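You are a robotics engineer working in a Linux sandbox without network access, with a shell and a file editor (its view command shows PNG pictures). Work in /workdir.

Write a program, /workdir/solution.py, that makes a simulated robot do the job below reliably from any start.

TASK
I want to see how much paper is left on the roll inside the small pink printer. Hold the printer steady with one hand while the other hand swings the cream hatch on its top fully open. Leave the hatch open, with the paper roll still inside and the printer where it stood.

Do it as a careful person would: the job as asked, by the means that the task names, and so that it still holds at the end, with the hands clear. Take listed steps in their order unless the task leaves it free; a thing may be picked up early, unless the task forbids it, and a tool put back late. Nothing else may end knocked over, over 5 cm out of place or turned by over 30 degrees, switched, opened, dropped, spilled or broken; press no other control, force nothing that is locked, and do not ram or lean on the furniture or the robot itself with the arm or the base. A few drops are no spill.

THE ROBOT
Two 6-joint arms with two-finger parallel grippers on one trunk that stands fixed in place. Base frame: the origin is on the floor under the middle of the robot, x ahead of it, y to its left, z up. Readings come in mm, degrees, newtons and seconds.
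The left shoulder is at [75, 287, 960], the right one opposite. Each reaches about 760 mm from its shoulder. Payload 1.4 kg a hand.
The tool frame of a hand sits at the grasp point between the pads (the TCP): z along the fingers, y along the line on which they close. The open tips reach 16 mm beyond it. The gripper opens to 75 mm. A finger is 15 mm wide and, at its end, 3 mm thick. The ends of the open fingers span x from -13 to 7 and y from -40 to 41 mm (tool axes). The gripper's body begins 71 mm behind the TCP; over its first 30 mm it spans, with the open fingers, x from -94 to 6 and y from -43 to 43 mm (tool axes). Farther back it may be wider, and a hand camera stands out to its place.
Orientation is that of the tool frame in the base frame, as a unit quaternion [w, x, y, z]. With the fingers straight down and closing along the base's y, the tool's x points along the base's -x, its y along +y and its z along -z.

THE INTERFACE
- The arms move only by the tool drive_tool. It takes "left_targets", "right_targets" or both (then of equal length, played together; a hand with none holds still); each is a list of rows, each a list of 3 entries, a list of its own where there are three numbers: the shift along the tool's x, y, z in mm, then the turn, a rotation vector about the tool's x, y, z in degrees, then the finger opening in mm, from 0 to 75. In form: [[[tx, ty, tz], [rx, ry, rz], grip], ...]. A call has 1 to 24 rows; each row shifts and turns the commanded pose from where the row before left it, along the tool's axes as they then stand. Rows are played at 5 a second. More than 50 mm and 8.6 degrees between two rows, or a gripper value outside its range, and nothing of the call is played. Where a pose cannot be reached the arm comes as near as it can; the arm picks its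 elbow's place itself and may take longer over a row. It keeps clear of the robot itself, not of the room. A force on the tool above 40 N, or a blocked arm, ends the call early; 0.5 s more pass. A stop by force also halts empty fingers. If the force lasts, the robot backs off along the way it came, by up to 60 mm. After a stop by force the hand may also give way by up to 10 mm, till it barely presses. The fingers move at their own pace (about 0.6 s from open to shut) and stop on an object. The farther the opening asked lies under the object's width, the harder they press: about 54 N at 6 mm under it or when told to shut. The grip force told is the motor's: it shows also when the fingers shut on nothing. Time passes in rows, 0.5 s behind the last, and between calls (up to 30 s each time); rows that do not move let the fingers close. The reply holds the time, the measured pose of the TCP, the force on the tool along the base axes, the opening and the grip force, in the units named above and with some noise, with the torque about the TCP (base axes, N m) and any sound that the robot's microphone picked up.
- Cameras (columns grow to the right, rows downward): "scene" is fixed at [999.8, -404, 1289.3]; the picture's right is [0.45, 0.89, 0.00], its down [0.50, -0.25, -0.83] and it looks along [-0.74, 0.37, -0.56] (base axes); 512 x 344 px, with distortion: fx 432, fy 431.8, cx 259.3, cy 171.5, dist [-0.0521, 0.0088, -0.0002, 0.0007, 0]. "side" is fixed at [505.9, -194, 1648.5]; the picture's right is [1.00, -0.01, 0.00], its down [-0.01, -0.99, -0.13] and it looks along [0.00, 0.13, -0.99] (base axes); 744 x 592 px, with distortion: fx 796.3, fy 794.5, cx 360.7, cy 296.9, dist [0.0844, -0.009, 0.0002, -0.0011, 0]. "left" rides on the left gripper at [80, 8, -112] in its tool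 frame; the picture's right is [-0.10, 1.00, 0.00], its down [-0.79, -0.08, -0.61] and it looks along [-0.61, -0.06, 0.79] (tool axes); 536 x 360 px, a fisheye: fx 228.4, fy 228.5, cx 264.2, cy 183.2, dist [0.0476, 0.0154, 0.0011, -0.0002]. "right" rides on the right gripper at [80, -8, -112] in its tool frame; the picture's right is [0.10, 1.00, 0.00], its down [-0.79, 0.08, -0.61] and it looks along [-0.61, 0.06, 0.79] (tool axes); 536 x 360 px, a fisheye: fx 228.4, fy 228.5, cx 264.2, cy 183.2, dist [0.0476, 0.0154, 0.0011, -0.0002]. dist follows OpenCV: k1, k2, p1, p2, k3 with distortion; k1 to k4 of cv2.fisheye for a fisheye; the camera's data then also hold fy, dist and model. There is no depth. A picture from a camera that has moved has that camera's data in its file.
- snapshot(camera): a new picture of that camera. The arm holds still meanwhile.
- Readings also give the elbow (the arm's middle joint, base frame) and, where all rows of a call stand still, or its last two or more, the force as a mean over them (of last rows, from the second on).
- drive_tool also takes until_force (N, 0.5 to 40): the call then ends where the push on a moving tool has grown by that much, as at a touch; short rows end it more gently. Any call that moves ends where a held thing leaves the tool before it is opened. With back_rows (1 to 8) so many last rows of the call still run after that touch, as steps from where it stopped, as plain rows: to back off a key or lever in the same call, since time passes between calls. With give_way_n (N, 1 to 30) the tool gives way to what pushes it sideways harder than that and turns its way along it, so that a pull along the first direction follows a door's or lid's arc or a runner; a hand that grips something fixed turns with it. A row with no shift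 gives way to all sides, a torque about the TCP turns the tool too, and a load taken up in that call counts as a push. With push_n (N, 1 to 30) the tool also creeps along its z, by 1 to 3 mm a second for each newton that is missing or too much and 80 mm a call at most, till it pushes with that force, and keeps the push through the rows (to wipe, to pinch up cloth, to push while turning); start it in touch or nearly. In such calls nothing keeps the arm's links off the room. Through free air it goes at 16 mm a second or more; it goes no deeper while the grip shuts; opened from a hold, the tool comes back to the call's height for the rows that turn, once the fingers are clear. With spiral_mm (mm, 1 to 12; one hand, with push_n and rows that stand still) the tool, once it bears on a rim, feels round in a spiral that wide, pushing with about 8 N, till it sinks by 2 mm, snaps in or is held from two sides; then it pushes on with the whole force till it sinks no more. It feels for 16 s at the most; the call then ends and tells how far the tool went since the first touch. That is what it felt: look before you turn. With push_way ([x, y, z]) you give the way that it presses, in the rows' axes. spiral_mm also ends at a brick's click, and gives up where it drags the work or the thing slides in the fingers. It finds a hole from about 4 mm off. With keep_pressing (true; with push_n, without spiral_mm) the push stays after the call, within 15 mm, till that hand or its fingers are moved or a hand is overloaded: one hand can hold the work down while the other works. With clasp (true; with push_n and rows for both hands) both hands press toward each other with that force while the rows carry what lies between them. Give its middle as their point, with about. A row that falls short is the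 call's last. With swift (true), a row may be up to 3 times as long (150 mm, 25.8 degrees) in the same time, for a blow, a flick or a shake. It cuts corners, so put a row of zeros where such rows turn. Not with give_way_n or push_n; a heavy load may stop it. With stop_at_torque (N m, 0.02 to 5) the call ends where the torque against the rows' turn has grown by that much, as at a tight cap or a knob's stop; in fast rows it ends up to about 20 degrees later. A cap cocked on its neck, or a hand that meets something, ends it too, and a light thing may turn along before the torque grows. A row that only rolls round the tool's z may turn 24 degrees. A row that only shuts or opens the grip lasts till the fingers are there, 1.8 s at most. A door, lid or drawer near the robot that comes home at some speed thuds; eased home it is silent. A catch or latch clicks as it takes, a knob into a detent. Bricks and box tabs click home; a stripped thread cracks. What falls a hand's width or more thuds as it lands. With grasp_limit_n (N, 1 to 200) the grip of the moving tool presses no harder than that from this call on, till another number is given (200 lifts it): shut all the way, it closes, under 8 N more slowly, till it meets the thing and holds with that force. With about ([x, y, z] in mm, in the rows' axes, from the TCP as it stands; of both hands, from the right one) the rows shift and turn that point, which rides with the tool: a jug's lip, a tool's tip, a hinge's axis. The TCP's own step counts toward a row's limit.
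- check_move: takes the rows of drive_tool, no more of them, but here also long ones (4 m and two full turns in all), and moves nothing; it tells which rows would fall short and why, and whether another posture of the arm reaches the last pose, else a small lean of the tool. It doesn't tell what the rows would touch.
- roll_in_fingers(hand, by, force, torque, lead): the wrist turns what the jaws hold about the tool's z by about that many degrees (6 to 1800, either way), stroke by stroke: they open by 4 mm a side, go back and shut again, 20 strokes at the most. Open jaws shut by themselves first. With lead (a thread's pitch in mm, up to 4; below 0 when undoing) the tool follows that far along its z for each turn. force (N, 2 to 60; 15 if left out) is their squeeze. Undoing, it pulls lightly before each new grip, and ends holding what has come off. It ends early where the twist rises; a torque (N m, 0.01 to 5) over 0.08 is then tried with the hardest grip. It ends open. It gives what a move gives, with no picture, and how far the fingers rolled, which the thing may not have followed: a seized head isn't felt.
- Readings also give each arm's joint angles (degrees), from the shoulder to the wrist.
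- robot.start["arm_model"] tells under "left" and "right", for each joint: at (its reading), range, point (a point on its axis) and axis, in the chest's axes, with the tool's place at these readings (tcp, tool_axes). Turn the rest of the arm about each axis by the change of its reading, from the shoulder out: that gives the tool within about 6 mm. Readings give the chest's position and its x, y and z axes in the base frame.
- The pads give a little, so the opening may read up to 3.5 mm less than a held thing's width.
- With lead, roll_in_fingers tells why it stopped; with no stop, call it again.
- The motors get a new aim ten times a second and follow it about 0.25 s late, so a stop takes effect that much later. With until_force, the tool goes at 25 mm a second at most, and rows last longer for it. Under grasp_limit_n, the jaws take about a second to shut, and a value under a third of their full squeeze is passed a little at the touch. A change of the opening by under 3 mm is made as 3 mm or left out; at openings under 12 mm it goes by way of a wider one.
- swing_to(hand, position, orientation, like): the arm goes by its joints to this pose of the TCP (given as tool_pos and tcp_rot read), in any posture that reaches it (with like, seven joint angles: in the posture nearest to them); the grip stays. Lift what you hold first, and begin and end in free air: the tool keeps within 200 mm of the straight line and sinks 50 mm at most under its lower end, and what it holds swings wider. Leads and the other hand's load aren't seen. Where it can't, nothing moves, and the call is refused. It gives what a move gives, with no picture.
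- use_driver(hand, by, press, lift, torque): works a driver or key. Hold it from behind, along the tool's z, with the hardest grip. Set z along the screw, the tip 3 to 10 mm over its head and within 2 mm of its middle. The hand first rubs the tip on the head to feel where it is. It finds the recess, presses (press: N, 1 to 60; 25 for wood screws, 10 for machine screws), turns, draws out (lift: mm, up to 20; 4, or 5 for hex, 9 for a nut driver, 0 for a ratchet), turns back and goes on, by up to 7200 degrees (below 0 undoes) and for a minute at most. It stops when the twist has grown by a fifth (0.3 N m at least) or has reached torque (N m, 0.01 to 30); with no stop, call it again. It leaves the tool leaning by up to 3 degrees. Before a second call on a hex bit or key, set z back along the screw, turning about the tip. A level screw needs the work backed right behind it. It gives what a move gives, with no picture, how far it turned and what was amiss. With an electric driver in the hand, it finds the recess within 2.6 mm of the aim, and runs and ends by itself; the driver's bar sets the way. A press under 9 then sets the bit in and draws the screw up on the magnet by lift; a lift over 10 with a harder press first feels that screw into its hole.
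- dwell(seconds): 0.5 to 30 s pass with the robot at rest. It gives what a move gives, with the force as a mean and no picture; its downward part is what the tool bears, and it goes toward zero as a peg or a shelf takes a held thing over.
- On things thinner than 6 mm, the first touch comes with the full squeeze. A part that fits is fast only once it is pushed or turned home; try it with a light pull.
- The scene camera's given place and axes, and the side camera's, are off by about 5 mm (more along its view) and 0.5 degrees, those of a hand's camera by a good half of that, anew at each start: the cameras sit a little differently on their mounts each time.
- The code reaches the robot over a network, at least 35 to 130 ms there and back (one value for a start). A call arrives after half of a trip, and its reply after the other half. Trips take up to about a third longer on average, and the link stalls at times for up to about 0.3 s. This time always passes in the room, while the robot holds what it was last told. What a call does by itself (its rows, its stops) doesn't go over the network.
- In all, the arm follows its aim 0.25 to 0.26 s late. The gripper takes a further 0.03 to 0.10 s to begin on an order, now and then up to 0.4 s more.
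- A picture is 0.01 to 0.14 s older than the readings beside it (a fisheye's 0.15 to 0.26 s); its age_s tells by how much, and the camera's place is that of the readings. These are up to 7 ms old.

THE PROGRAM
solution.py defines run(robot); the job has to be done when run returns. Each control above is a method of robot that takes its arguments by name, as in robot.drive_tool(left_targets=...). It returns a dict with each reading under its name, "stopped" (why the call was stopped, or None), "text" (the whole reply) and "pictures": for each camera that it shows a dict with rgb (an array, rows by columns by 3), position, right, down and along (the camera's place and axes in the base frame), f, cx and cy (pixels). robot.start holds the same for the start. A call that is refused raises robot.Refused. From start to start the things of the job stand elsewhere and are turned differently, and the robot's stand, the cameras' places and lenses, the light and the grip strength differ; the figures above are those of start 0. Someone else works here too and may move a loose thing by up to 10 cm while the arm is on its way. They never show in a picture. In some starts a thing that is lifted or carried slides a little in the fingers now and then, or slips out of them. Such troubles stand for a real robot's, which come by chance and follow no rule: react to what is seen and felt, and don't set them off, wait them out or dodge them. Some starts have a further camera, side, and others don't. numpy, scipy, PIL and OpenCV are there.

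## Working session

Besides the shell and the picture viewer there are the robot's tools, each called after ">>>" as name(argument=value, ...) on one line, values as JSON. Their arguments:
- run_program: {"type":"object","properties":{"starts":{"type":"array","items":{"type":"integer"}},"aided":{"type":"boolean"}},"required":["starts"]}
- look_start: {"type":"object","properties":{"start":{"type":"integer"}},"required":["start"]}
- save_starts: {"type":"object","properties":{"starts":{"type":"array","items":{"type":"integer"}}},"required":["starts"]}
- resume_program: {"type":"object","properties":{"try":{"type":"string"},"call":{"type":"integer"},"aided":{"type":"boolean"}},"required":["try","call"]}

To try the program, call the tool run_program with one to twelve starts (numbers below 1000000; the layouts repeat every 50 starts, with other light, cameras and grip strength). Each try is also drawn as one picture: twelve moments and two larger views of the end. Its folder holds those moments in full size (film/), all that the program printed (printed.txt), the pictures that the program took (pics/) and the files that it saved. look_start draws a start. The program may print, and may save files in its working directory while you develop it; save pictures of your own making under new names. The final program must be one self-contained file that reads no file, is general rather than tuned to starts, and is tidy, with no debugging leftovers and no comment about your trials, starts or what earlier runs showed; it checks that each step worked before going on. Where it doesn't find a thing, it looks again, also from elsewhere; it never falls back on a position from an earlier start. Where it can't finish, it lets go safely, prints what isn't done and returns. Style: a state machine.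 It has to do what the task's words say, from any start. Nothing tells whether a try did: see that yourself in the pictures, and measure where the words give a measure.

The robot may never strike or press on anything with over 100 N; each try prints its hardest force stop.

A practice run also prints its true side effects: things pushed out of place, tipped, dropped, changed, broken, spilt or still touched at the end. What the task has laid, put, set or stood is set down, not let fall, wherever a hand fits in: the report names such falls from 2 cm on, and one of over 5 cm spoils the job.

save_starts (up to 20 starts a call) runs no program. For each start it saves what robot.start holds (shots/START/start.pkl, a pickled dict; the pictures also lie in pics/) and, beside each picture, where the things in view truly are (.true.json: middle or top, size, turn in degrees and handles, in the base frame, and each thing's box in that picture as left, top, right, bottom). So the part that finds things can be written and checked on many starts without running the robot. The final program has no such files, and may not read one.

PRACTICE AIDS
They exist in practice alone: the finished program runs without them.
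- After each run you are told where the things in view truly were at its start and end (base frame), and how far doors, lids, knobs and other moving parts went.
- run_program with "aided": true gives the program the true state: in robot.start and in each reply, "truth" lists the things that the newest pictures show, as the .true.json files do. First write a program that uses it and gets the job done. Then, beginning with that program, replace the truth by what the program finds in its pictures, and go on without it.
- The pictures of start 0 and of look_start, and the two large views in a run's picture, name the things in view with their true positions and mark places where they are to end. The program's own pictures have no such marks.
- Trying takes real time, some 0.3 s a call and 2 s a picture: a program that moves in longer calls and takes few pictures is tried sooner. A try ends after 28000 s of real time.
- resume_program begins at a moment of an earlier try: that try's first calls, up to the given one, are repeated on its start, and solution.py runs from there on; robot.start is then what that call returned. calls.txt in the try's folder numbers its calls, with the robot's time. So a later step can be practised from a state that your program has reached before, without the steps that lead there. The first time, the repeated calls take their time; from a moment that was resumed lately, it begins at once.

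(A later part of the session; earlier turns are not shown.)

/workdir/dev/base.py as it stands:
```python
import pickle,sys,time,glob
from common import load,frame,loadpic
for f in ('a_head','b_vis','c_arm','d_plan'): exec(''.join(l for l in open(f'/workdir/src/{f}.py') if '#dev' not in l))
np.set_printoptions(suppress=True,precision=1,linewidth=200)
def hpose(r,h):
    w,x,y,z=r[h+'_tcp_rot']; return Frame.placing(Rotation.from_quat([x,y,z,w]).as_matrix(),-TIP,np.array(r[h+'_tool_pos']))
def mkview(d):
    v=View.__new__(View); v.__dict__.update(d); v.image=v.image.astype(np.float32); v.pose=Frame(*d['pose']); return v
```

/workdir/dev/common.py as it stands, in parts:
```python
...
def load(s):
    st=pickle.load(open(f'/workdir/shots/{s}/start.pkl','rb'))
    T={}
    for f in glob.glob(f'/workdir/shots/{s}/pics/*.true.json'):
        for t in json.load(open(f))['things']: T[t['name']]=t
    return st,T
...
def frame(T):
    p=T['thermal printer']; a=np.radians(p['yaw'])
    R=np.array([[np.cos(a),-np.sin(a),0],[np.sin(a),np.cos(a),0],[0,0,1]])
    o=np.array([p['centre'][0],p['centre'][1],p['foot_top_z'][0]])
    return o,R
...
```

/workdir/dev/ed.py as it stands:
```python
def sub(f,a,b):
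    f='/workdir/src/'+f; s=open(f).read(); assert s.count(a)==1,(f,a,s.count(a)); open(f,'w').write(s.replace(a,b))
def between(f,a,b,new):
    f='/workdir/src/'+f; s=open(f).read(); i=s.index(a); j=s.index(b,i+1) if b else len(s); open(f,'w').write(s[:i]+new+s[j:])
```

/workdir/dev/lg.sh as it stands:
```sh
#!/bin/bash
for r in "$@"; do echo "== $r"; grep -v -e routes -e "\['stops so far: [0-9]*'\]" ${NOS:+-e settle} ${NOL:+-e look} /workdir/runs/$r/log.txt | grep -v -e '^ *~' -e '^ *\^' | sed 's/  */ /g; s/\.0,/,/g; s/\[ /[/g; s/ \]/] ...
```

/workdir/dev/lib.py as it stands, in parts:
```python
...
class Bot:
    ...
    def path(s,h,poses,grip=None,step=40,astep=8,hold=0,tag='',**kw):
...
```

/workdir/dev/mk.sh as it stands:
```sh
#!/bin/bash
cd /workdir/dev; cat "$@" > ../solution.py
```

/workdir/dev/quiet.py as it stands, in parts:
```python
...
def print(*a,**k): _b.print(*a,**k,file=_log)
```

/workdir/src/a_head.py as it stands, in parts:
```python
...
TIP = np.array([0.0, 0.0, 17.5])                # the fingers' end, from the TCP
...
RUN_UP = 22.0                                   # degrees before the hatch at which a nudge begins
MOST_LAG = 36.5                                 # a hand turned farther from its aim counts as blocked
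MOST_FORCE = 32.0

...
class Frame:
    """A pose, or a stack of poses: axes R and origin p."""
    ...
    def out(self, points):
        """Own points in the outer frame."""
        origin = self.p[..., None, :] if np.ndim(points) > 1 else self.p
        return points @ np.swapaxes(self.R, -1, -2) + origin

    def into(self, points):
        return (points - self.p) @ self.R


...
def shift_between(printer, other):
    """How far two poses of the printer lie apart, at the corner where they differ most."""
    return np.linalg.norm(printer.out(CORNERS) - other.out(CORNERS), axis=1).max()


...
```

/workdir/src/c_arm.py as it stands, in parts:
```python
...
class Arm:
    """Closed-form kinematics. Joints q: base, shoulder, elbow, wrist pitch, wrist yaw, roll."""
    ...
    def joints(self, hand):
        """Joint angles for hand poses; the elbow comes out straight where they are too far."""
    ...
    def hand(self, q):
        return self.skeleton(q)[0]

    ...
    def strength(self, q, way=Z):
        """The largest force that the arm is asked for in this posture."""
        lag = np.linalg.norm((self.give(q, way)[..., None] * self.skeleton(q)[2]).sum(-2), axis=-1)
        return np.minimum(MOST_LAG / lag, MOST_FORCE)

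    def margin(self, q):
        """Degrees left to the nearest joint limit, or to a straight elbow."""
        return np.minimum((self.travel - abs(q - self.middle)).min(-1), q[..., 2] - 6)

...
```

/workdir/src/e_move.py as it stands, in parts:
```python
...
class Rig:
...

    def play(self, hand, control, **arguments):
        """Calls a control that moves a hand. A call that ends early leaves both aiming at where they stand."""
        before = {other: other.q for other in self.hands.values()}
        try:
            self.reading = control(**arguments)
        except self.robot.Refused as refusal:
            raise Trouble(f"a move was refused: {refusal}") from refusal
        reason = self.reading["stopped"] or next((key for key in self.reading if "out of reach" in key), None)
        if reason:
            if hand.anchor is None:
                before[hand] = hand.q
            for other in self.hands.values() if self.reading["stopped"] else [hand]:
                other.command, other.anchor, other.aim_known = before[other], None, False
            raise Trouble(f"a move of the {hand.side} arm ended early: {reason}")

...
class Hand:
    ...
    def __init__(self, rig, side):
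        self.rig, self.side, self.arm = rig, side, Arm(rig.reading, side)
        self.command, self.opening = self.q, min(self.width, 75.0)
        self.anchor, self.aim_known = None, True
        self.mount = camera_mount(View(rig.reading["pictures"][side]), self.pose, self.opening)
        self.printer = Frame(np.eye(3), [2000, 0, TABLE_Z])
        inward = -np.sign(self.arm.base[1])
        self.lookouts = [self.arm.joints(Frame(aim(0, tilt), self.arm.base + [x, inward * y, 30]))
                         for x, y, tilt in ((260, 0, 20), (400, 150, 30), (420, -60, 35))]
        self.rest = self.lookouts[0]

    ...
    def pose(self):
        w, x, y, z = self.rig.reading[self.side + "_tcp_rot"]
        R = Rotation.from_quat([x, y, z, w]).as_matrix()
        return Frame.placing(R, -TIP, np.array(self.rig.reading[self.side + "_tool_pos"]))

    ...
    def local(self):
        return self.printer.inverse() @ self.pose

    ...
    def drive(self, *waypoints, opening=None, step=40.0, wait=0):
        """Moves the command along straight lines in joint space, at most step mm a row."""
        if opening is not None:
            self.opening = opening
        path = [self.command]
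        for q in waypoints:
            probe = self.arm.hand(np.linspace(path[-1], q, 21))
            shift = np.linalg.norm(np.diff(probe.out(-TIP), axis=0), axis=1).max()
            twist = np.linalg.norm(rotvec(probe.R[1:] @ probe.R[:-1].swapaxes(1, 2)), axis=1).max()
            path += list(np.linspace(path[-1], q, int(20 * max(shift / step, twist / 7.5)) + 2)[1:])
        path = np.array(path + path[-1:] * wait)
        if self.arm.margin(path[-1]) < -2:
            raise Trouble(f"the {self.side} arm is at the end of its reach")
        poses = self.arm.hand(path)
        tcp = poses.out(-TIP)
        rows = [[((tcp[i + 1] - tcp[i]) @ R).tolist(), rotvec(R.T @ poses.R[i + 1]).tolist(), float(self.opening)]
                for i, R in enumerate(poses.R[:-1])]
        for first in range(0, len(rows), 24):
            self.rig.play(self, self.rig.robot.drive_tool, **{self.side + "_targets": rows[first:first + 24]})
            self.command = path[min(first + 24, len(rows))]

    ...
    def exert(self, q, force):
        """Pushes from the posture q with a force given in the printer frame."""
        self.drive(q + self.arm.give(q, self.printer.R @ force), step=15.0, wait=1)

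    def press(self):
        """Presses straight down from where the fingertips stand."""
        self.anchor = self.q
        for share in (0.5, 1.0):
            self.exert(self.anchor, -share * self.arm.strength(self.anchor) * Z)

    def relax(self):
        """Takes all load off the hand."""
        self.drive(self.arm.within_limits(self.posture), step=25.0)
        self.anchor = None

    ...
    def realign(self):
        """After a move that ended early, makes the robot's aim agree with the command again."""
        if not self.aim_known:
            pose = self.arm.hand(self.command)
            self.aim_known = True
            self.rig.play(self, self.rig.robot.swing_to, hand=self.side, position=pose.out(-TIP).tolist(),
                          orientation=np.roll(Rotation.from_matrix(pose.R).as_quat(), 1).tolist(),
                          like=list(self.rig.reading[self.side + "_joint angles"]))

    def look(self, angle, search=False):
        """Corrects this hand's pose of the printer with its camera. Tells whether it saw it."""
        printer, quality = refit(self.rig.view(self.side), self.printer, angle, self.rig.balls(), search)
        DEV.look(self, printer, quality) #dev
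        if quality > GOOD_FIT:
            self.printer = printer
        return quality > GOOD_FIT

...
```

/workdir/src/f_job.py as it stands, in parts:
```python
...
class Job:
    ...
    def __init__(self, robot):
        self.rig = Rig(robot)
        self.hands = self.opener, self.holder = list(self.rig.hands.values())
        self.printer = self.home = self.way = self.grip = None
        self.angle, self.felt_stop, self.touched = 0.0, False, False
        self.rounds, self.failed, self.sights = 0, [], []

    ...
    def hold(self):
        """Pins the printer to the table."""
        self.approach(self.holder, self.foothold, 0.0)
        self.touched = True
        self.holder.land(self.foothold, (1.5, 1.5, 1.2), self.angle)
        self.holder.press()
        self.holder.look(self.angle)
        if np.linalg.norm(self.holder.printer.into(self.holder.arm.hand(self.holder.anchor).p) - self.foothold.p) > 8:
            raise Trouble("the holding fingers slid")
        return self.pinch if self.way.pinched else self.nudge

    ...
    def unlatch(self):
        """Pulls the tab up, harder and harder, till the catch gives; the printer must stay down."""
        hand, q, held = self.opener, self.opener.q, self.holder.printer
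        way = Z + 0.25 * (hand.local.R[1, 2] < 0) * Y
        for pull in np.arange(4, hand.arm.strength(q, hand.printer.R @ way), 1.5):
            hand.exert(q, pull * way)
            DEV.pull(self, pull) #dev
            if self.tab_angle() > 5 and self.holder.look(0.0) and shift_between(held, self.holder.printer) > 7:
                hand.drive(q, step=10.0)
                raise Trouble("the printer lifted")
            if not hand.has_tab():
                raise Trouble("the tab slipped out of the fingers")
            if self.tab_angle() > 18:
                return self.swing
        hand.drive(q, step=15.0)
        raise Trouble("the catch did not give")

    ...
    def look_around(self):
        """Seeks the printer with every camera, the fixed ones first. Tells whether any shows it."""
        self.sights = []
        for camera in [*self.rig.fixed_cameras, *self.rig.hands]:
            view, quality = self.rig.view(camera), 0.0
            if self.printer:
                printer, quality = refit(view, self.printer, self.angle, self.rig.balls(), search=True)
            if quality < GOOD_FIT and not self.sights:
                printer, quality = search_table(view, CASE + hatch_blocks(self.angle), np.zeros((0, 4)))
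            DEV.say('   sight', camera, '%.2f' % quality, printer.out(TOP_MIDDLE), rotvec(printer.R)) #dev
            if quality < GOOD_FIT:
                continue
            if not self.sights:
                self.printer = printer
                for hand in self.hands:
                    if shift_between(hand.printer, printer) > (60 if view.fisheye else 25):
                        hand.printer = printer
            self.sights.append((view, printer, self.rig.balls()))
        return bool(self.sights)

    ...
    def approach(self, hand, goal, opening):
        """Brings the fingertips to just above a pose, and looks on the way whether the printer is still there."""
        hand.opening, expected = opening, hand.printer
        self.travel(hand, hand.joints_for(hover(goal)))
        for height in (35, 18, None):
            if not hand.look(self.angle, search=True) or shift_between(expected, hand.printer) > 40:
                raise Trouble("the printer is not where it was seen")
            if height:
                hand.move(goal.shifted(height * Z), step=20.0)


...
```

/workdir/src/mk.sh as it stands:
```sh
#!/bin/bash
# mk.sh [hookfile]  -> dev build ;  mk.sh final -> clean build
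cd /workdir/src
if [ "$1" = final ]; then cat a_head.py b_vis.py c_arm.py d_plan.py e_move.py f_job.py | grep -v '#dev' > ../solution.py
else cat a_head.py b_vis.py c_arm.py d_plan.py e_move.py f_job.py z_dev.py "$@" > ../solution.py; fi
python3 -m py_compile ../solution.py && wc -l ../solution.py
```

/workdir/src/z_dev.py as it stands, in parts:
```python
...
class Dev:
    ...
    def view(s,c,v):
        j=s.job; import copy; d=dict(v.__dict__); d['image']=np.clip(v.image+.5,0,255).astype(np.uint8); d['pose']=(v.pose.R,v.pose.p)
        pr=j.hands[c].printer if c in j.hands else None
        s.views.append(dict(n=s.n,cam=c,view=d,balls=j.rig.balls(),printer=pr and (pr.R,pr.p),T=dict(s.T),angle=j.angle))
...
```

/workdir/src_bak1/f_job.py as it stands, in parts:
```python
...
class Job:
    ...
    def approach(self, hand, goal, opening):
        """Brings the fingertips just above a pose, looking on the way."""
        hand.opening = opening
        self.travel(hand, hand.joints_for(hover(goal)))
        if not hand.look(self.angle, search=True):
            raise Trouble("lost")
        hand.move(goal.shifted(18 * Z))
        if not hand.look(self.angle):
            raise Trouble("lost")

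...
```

View /workdir/runs/014_start1/film.png

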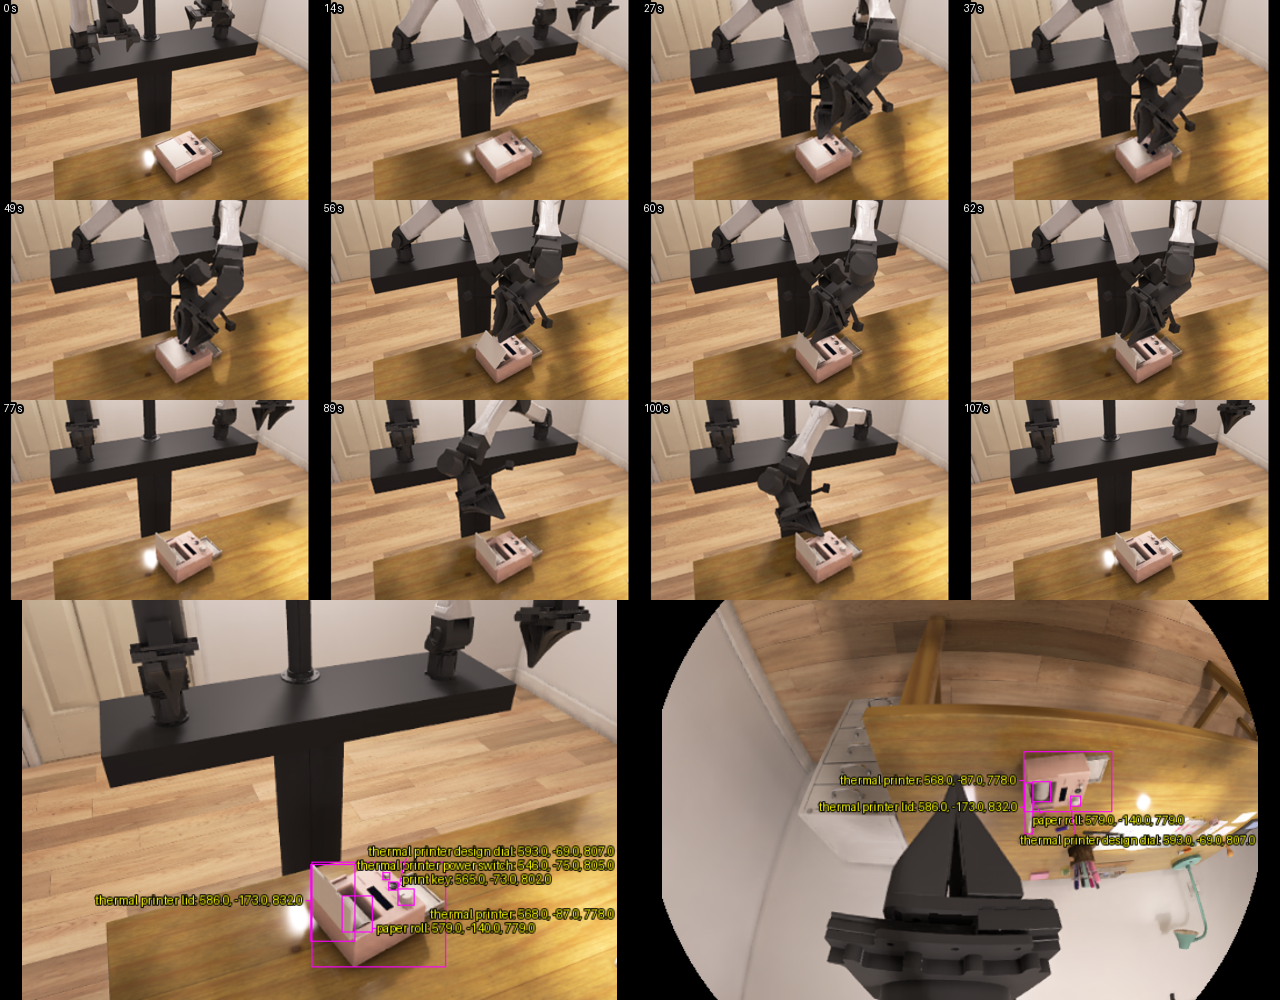

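```bash
cd /workdir/src; python3 - <<'EOF'
import sys; sys.path.insert(0,'/workdir/dev')
from ed import *
sub('a_head.py','MOST_LAG = 36.5 ','MOST_LAG = 35.5 ')
sub('a_head.py','MOST_FORCE = 32.0','MOST_FORCE = 30.0')
sub('e_move.py','def play(self, hand, control, **arguments):','def play(self, hand, control, arguments):')
sub('e_move.py','self.rig.robot.drive_tool, **{self.side','self.rig.robot.drive_tool, {self.side')
between('e_move.py','            self.rig.play(self, self.rig.robot.swing_to','\n    def look(','''            self.rig.play(self, self.rig.robot.swing_to, {
                "hand": self.side, "position": pose.out(-TIP).tolist(),
                "orientation": np.roll(Rotation.from_matrix(pose.R).as_quat(), 1).tolist(),
                "like": list(self.rig.reading[self.side + "_joint angles"])})
''')
between('e_move.py','    def press(self):','    def relax(','''    def press(self, share):
        """Presses straight down from where the fingertips stand, with a share of the arm's strength."""
        self.anchor = self.q
        try:
            self.exert(self.anchor, -share * self.effort * self.arm.strength(self.anchor) * Z)
        except Trouble:
            self.effort *= 0.9
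            raise

''')
sub('e_move.py','self.anchor, self.aim_known = None, True','self.anchor, self.aim_known, self.effort = None, True, 1.0')
sub('f_job.py','self.holder.press()','self.holder.press(1.0 if self.angle == 0 else 0.85)')
between('f_job.py','''                self.printer = printer
                for hand''','            self.sights.append','''                if self.printer and shift_between(self.printer, printer) > 20:
                    self.failed.clear()
                self.printer = self.opener.printer = self.holder.printer = printer
''')
sub('f_job.py','hand.opening, expected = opening, hand.printer','hand.opening = opening')
sub('f_job.py','''shift_between(expected, hand.printer) > 40:
''','''shift_between(self.printer, hand.printer) > self.leeway:
                self.leeway += 15
''')
sub('f_job.py','self.rounds, self.failed, self.sights = 0, [], []','self.rounds, self.leeway, self.failed, self.sights = 0, 45.0, [], []')
sub('f_job.py','way = Z + 0.25 * (hand.local.R[1, 2] < 0) * Y','way = Z - 0.25 * np.sign(hand.local.R[1, 2]) * Y')
EOF
./mk.sh x3.py
```

```text
1248 ../solution.py
```

>>> run_program(starts=[1,11,19], aided=true)

```text
start 1: the program ran to its end; ended at 266 s after 206 calls; force stops 0; side effects: none; picture: runs/015_start1/film.png
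truly, at the start (base frame, mm): thermal printer middle [568.0, -89.0, 778.0], turned -169.0 degrees; thermal printer lid middle [578.0, -145.0, 805.0], turned to -0.0 degrees (shut 0.0, open 105.0); thermal printer power switch middle [546.0, -75.0, 805.0], slid to 0.0 (shut 0.0, open 10.0); print key middle [565.0, -74.0, 802.0], slid to -0.0 (shut 0.0, open 2.0); thermal printer design dial middle [593.0, -71.0, 807.0], turned to -0.0 degrees (shut -45.0, open 45.0)
truly, at the end (base frame, mm): thermal printer middle [568.0, -86.0, 778.0], turned -166.0 degrees; thermal printer lid middle [585.0, -154.0, 827.0], turned to 53.5 degrees (shut 0.0, open 105.0); thermal printer power switch middle [546.0, -74.0, 805.0], slid to 0.0 (shut 0.0, open 10.0); paper roll middle [581.0, -139.0, 779.0], turned -166.0 degrees; print key middle [565.0, -72.0, 802.0], slid to -0.0 (shut 0.0, open 2.0); thermal printer design dial middle [592.0, -67.0, 807.0], turned to -0.0 degrees (shut -45.0, open 45.0)
truly, parts that move: thermal printer lid turns from 0 (shut) to 105 (open) degrees: -0 at the start, -0 to 95.2 on the way, 53.5 at the end; thermal printer power switch slides from 0 (shut) to 10 (open) mm: 0 at the start, 0 to 0 on the way, 0 at the end; print key slides from 0 (shut) to 2 (open) mm: -0 at the start, -0 to -0 on the way, -0 at the end; thermal printer design dial turns from -45 (shut) to 45 (open) degrees: -0 at the start, -0 to -0 on the way, -0 at the end; october page turns from 0 (shut) to 178 (open) degrees: -0 at the start, -0 to -0 on the way, -0 at the end
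Step withdraw failed: a move of the left arm ended early: stopped in row 5 (left hand): the held thing left the tool; the commanded pose is now the measured one.
Step pinch failed: the printer is not where it was seen.
Step pinch failed: the printer is not where it was seen.
Step pinch failed: the printer is not where it was seen.
Step pinch failed: the printer is not where it was seen.
Step pinch failed: the printer is not where it was seen.
Step pinch failed: the printer is not where it was seen.
Not done: the hatch stands at 53 of 105 degrees.

start 11: the program ran to its end; ended at 120 s after 99 calls; force stops 0; side effects: none; picture: runs/015_start11/film.png
truly, at the start (base frame, mm): thermal printer middle [500.0, -41.0, 778.0], turned -32.0 degrees; thermal printer lid middle [530.0, 7.0, 805.0], turned to -0.0 degrees (shut 0.0, open 105.0); thermal printer design dial middle [470.0, -37.0, 807.0], turned to -0.0 degrees (shut -45.0, open 45.0); print key middle [492.0, -54.0, 802.0], slid to -0.0 (shut 0.0, open 2.0); thermal printer power switch middle [507.0, -65.0, 805.0], slid to 0.0 (shut 0.0, open 10.0)
truly, at the end (base frame, mm): thermal printer middle [500.0, -42.0, 778.0], turned -33.0 degrees; thermal printer lid middle [552.0, 38.0, 831.0], turned to 105.0 degrees (shut 0.0, open 105.0); thermal printer power switch middle [507.0, -66.0, 805.0], slid to 0.0 (shut 0.0, open 10.0); thermal printer design dial middle [470.0, -38.0, 807.0], turned to -0.0 degrees (shut -45.0, open 45.0); print key middle [492.0, -54.0, 802.0], slid to -0.0 (shut 0.0, open 2.0); paper roll middle [529.0, 4.0, 779.0], turned -33.0 degrees
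truly, parts that move: thermal printer lid turns from 0 (shut) to 105 (open) degrees: -0 at the start, -0 to 105 on the way, 105 at the end; thermal printer design dial turns from -45 (shut) to 45 (open) degrees: -0 at the start, -0 to -0 on the way, -0 at the end; print key slides from 0 (shut) to 2 (open) mm: -0 at the start, -0 to -0 on the way, -0 at the end; thermal printer power switch slides from 0 (shut) to 10 (open) mm: 0 at the start, 0 to 0 on the way, 0 at the end; october page turns from 0 (shut) to 178 (open) degrees: -0 at the start, -0 to -0 on the way, -0 at the end; blank page turns from 0 (shut) to 178 (open) degrees: -0 at the start, -0 to -0 on the way, -0 at the end
Step unlatch failed: a move of the right arm ended early: stopped in row 2 (right hand): the held thing left the tool; the commanded pose is now the measured one.
Done: the hatch is fully open, the roll is inside and the printer is where it stood.

start 19: the program ran to its end; ended at 76 s after 74 calls; force stops 0; side effects: none; picture: runs/015_start19/film.png
truly, at the start (base frame, mm): thermal printer middle [461.0, -117.0, 778.0], turned -69.0 degrees; thermal printer lid middle [514.0, -97.0, 805.0], turned to -0.0 degrees (shut 0.0, open 105.0); thermal printer power switch middle [452.0, -141.0, 805.0], slid to 0.0 (shut 0.0, open 10.0); print key middle [447.0, -122.0, 802.0], slid to -0.0 (shut 0.0, open 2.0); thermal printer design dial middle [439.0, -96.0, 807.0], turned to -0.0 degrees (shut -45.0, open 45.0); pencil middle [710.0, -100.0, 754.0], turned -12.0 degrees
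truly, at the end (base frame, mm): thermal printer middle [461.0, -117.0, 778.0], turned -69.0 degrees; thermal printer lid middle [550.0, -83.0, 831.0], turned to 105.0 degrees (shut 0.0, open 105.0); thermal printer power switch middle [452.0, -141.0, 805.0], slid to 0.0 (shut 0.0, open 10.0); print key middle [447.0, -122.0, 802.0], slid to -0.0 (shut 0.0, open 2.0); thermal printer design dial middle [439.0, -96.0, 807.0], turned to -0.0 degrees (shut -45.0, open 45.0); paper roll middle [511.0, -98.0, 779.0], turned -69.0 degrees; striped planet sticker middle [671.0, 329.0, 766.0], turned -90.0 degrees; coral sunburst sticker middle [669.0, 355.0, 766.0], turned -90.0 degrees; slim teal star sticker middle [690.0, 342.0, 766.0], turned -90.0 degrees
truly, parts that move: thermal printer lid turns from 0 (shut) to 105 (open) degrees: -0 at the start, -0 to 105 on the way, 105 at the end; thermal printer power switch slides from 0 (shut) to 10 (open) mm: 0 at the start, 0 to 0 on the way, 0 at the end; print key slides from 0 (shut) to 2 (open) mm: -0 at the start, -0 to -0 on the way, -0 at the end; thermal printer design dial turns from -45 (shut) to 45 (open) degrees: -0 at the start, -0 to -0 on the way, -0 at the end
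Done: the hatch is fully open, the roll is inside and the printer is where it stood.
```

```bash
cd /workdir; NOS=1 NOL=1 dev/lg.sh 015_start1 015_start11 015_start19 | grep -v -e sight -e '!!'
```

```text
== 015_start1
STATE withdraw
STATE survey
 angle 0.1 False lid -0.0 d [0 0 0] 0 0
STATE choose
 plan left 90 (62, 70) 105.0 [34. 10. -203. 68. -99.] cap 17 H 30 clear 8 room 16 slack 179 margin 36 apart 4 lens 115
STATE hold
STATE pinch
STATE unlatch
 #44 pull 13.0 ang 7.1 r 62.5 x -6.1 F [0. -1. 11.] w 27.2 | H [1. 0. -25.] lid 0.2 d [0 0 0] 0 0
 #47 pull 14.5 ang 7.9 r 62.5 x -6.3 F [-0. -1. 13.] w 27.2 | H [1. 0. -25.] lid 0.3 d [0 0 0] 0 0
 #50 pull 16.0 ang 55.6 r 70.9 x -1.9 F [-1. -4. 9.] w 27.2 | H [1. 0. -25.] lid 56.2 d [0 3 1] 3 1
STATE swing
 #54 pull -4.0 ang 80.2 r 65.7 x 2.8 F [0. 3. 1.] w 26.9 | H [1. 0. -25.] lid 78.4 d [0 3 0] 3 0
 #56 pull -4.0 ang 95.4 r 65.5 x 2.4 F [-0. 4. -1.] w 26.9 | H [1. 0. -25.] lid 92.6 d [0 3 0] 3 0
 #58 pull -4.0 ang 98.8 r 66.0 x 1.7 F [-0. 5. -2.] w 26.9 | H [1. 0. -25.] lid 94.8 d [0 3 1] 3 0
 #60 pull -4.0 ang 102.6 r 81.5 x -3.7 F [-0. 5. -3.] w 26.9 | H [1. 0. -25.] lid 95.2 d [0 3 1] 3 0
STATE withdraw
TROUBLE a move of the left arm ended early: stopped in row 5 (left hand): the held thing left the tool; the commanded pose is now the measured one
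STATE withdraw
STATE survey
 angle 52.5 False lid 54.1 d [0 3 0] 3 0
STATE choose
 plan left 90 (50, 76) 90.0036968482832 [33. 4. -171. 61. -93.] cap 15 H 19 clear 8 room 33 slack 244 margin 29 apart 25 lens 121
STATE hold
STATE pinch
TROUBLE the printer is not where it was seen
STATE withdraw
STATE survey
 angle 54.4 False lid 54.0 d [0 3 0] 3 0
STATE choose
 plan left 90 (56, 72) 97.77333322671294 [34. 6. -182. 56. -107.] cap 15 H 21 clear 9 room 29 slack 224 margin 24 apart 18 lens 147
STATE hold
STATE pinch
TROUBLE the printer is not where it was seen
STATE withdraw
STATE survey
 angle 54.8 False lid 53.9 d [0 3 0] 3 0
STATE choose
 plan left 90 (43, 69) 105.0 [32. 8. -176. 61. -92.] cap 15 H 20 clear 9 room 33 slack 235 margin 33 apart 26 lens 120
STATE hold
STATE pinch
TROUBLE the printer is not where it was seen
STATE withdraw
STATE survey
 angle 53.2 False lid 53.8 d [0 3 0] 3 0
STATE choose
 plan left 90 (50, 76) 90.19746095261306 [28. 11. -167. 59. -87.] cap 16 H 19 clear 9 room 30 slack 237 margin 31 apart 16 lens 118
STATE hold
STATE pinch
TROUBLE the printer is not where it was seen
STATE withdraw
STATE survey
 angle 52.7 False lid 53.7 d [0 3 0] 3 0
STATE choose
 plan left 90 (62, 70) 105.0 [33. 14. -182. 60. -90.] cap 15 H 21 clear 9 room 33 slack 227 margin 39 apart 21 lens 118
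STATE hold
STATE pinch
TROUBLE the printer is not where it was seen
STATE withdraw
STATE survey
 angle 52.5 False lid 53.6 d [0 3 0] 3 0
STATE choose
 plan left 90 (56, 72) 97.50482634562206 [27. 11. -164. 60. -86.] cap 16 H 19 clear 8 room 28 slack 240 margin 30 apart 16 lens 115
STATE hold
STATE pinch
TROUBLE the printer is not where it was seen
STATE withdraw
STATE survey
 angle 52.5 False lid 53.5 d [0 3 0] 3 0
STATE report
clock 265.7 calls 206
== 015_start11
STATE withdraw
STATE survey
 angle 1.8 False lid -0.0 d [0 0 0] 0 0
STATE choose
 plan right 90 (36, 36) 105.0 [-39. 7. 4. 64. 96.] cap 13 H 21 clear 8 room 24 slack 241 margin 28 apart 11 lens 118
STATE hold
STATE pinch
STATE unlatch
 #37 pull 13.0 ang 2.4 r 58.4 x 1.9 F [-0. -3. 12.] w 27.2 | H [-0. 1. -20.] lid 0.2 d [0 0 1] 0 0
 #39 pull 14.5 ang 2.7 r 58.3 x 2.1 F [-0. -4. 14.] w 27.2 | H [-0. 1. -20.] lid 0.2 d [0 0 1] 0 0
 #41 pull 16.0 ang 3.8 r 58.0 x 2.2 F [-0. -4. 15.] w 27.2 | H [-0. 1. -20.] lid 0.2 d [0 0 1] 0 0
 #43 pull 17.5 ang 3.5 r 57.9 x 2.3 F [-0. -4. 17.] w 27.2 | H [-0. 1. -20.] lid 0.2 d [0 0 1] 0 0
 #45 pull 19.0 ang 4.0 r 57.8 x 2.3 F [-0. -5. 18.] w 27.2 | H [-0. 1. -20.] lid 0.3 d [0 0 1] 0 0
TROUBLE a move of the right arm ended early: stopped in row 2 (right hand): the held thing left the tool; the commanded pose is now the measured one
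STATE withdraw
STATE survey
 angle 64.4 False lid 62.9 d [0 -1 0] -1 0
STATE choose
 plan left [-21.2 45.4 29.4 97.1] 105.0 [39. 11. 121. 56. 83.] cap 14 H 30 clear 10 room 26 slack 42 margin 33 apart 21 lens 118
STATE hold
STATE nudge
 nudge 42.41997557201181 [-0.4 -0.6 1.6]
 nudge 54.935980457609446 [0. -0.2 0.7]
 nudge 67.45198534320708 [0.1 -0.3 0.9]
 nudge 79.96799022880472 [0.1 -0.3 0.9]
 nudge 92.48399511440236 [0.2 -0.4 0.9]
 nudge 105.0 [0.5 -0.2 0.4]
STATE withdraw
STATE survey
 angle 105.2 True lid 105.0 d [0 -1 0] -1 0
STATE report
clock 119.4 calls 99
== 015_start19
STATE withdraw
STATE survey
 angle 0.6 False lid -0.0 d [0 0 0] 0 0
STATE choose
 plan right 90 (29, 29) 105.0 [-36. 7. 33. 57. -82.] cap 14 H 19 clear 8 room 35 slack 208 margin 33 apart 10 lens 115
STATE hold
STATE pinch
STATE unlatch
 #39 pull 13.0 ang 3.0 r 58.6 x 0.1 F [0. -3. 12.] w 27.2 | H [-1. -0. -17.] lid 0.1 d [0 0 0] 0 0
 #41 pull 14.5 ang 3.3 r 58.5 x 0.2 F [-0. -3. 13.] w 27.2 | H [-1. -0. -17.] lid 0.2 d [0 0 1] 0 0
 #43 pull 16.0 ang 3.6 r 58.4 x -0.0 F [-0. -3. 14.] w 27.2 | H [-1. -0. -17.] lid 0.2 d [0 0 1] 0 0
 #45 pull 17.5 ang 4.3 r 58.7 x 0.0 F [-0. -4. 16.] w 27.2 | H [-1. -0. -17.] lid 0.4 d [0 0 1] 0 0
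 #47 pull 19.0 ang 31.4 r 60.1 x -0.1 F [-0. 0. 7.] w 27.3 | H [-1. -0. -17.] lid 28.0 d [0 0 0] 0 0
STATE swing
 #51 pull -4.0 ang 66.9 r 61.9 x 1.5 F [-0. 2. 2.] w 27.2 | H [-1. -0. -17.] lid 64.1 d [0 0 0] 0 0
 #53 pull -4.0 ang 95.7 r 62.8 x 2.0 F [-0. 3. 1.] w 27.2 | H [-1. -0. -17.] lid 93.5 d [0 0 0] 0 0
 #55 pull -4.0 ang 103.6 r 63.5 x 2.1 F [-0. 3. -0.] w 27.2 | H [-1. -0. -17.] lid 101.8 d [0 0 0] 0 0
 #57 pull -4.0 ang 107.2 r 63.0 x 2.3 F [-0. 4. -2.] w 27.2 | H [-1. -0. -17.] lid 105.0 d [0 0 0] 0 0
 #59 pull -4.0 ang 107.4 r 62.7 x 2.3 F [-0. 5. -3.] w 27.2 | H [-1. -0. -17.] lid 105.0 d [0 0 0] 0 0
 #61 pull -6.5 ang 107.8 r 63.0 x 2.3 F [-0. 7. -4.] w 27.2 | H [-1. -0. -17.] lid 105.0 d [0 0 0] 0 0
 #63 pull -9.0 ang 108.2 r 63.3 x 2.5 F [-0. 9. -5.] w 27.2 | H [-1. -0. -17.] lid 105.0 d [0 0 1] 0 0
STATE withdraw
STATE survey
 angle 105.0 True lid 105.0 d [0 0 0] 0 0
STATE report
clock 75.3 calls 74
```

```bash
cd /workdir; NOS=1 dev/lg.sh 015_start1 | grep -v -e '!!' | sed -n '17,26p;48,70p'; cd dev; cat > t.py <<'EOF'
from base import *
st,_=load(0)
L=pickle.load(open('../runs/015_start1/log.pkl','rb')); h='left'; arm=Arm(st,h)
pr=[Frame(*v['printer']) for v in L['views'] if v['cam']==h and v['n']<50][-1]
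for n,r in L['reads']:
    if 52<n<70:
        p=hpose(r,h); q=arm.joints(p); print(n,q,'%.0f'%arm.margin(q),pr.into(p.p),r[h+'_opening'])
print(arm.middle-arm.travel,arm.middle+arm.travel)
EOF
python3 t.py
```

```text
 #23 look r 0.72 d [-0.6 -0.3 0.6] 1 toe [36.1 22.2 55.6]
STATE pinch
 #25 look l 0.84 d [4.5 19.2 15.3] 6 toe [-5.5 -14.3 108.6]
 #27 look l 0.74 d [2.8 -1.7 0.3] 2 toe [-1.8 25.4 90.9]
 #29 look l 0.60 d [-0.4 -0.5 0.3] 1 toe [-2.7 27.7 81.3]
 #31 look l 0.49 d [-0.4 -0.5 -1.4] 0 toe [1.1 26.4 57.7]
 #33 look l 0.50 d [-1.5 -0.6 -0.2] 1 toe [2.2 26.5 52.7]
STATE unlatch
 #40 look r 0.58 d [0.1 -0. 0.1] 0 toe [35.9 22.2 55.5]
 #42 look r 0.59 d [-0.1 -0. -0.] 0 toe [36. 22.2 55.6]
 plan left 90 (50, 76) 90.0036968482832 [33. 4. -171. 61. -93.] cap 15 H 19 clear 8 room 33 slack 244 margin 29 apart 25 lens 121
STATE hold
 #73 look r 0.83 d [-12.8 -6.2 15.9] 7 toe [60.2 24. 113.1]
 #75 look r 0.80 d [-2.3 2.5 1.] 1 toe [34.5 12.9 90.4]
 #77 look r 0.81 d [3.2 -0.3 -0.3] 1 toe [31.5 13.2 72.1]
 #79 look r 0.85 d [1.5 -0.9 -0.6] 0 toe [28. 14. 62.3]
 #81 look r 0.82 d [0.3 -0.4 -0.8] 0 toe [29.3 14.1 56.4]
 #83 look r 0.83 d [-0.8 -0.3 2.5] 1 toe [30. 14.3 54.2]
STATE pinch
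 #85 look l 0.21 d [1.9 10.4 -7.8] 1 toe [-3.5 17.4 177.]
TROUBLE the printer is not where it was seen
STATE withdraw
STATE survey
 sight scene 0.72 [568.2 -110.2 801.] [-0.5 -0.2 -166.]
 sight side 0.99 [574.3 -114.4 809.3] [0.2 0.5 -166.4]
 sight left 0.77 [645. -75.6 825.7] [5.4 -1.9 -158.3]
 sight right 0.90 [561.8 -89.4 804.2] [1.8 -1.9 -159.9]
 angle 54.4 False lid 54.0 d [0 3 0] 3 0
STATE choose
 plan left 90 (56, 72) 97.77333322671294 [34. 6. -182. 56. -107.] cap 15 H 21 clear 9 room 29 slack 224 margin 24 apart 18 lens 147
STATE hold
 #95 look r 0.84 d [-11.8 -7. 12.6] 6 toe [59. 25.1 120.8]
 #97 look r 0.94 d [-0.3 2.7 0.6] 1 toe [33.3 14.5 93.6]Traceback (most recent call last):
  File "/workdir/dev/t.py", line 4, in <module>
    pr=[Frame(*v['printer']) for v in L['views'] if v['cam']==h and v['n']<50][-1]
        ~~~~~^^^^^^^^^^^^^^^
TypeError: base.Frame() argument after * must be an iterable, not NoneType
```

```bash
cd /workdir/dev; sed -i 's/pr=j.hands\[c\].printer if c in j.hands else None/pr=j.rig.hands[c].printer if c in j.rig.hands else j.printer/' ../src/z_dev.py; cat > t.py <<'EOF'
from base import *
st,T=load(1); o,P=frame(T); pr=Frame(P,o)
L=pickle.load(open('../runs/015_start1/log.pkl','rb')); h='left'; arm=Arm(st,h)
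for n,r in L['reads']:
    if 52<n<68:
        p=hpose(r,h); q=arm.joints(p); print(n,q,'%.0f'%arm.margin(q),pr.into(p.p),r[h+'_opening'])
print(arm.middle-arm.travel,arm.middle+arm.travel)
ims=[v['view']['image'] for v in L['views'] if v['cam']==h and v['n'] in (25,33,85)]+[v['view']['image'] for v in L['views'] if v['cam']==h and 120<v['n']<135][:1]
cv2.imwrite('t.png',np.vstack([np.hstack(ims[:2]),np.hstack(ims[2:])])[...,::-1])
EOF
python3 t.py
```

```text
53 [-34.3  67.4  31.3  17.1 -38.7 194.1] 25 [  9.9  90.7 137. ] 26.9
55 [-35.2  72.7  22.2  18.8 -38.2 192.3] 16 [  8.2 108.  137.3] 26.9
57 [-35.3  74.1  19.9  18.9 -38.1 191.6] 14 [  7.2 111.8 137.2] 26.9
59 [-35.3  77.2  12.6  20.3 -38.1 191.1] 7 [  0.5 119.2 151.2] 26.9
61 [-26.7  54.7  32.6  36.2 -28.3 188.5] 27 [-50.4  -9.1 206.1] 18.0
62 [ -0.7 -11.3  94.4  78.2   0.5 180.1] 24 [ 169.7 -427.5  241.2] 18.0
63 [ -0.7 -11.3  94.4  78.2   0.5 180. ] 24 [ 169.7 -427.4  241.2] 18.0
64 [ -0.7 -11.4  94.4  78.2   0.5 180.1] 24 [ 169.8 -427.5  241.1] 18.0
65 [ -0.6 -11.4  94.6  78.2   0.4 180. ] 24 [ 170.6 -428.   240.5] 18.0
66 [ -0.1 -12.3  95.5  77.1   0.1 180.2] 25 [ 169.3 -429.2  240.4] 18.0
67 [ -0.1 -12.3  95.5  77.1   0.1 180.2] 25 [ 169.3 -429.2  240.4] 18.0
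[-173.   -88.   -11.8  -74.2  -88.    62. ] [148.  118.  161.2 101.8  88.  298. ]
```

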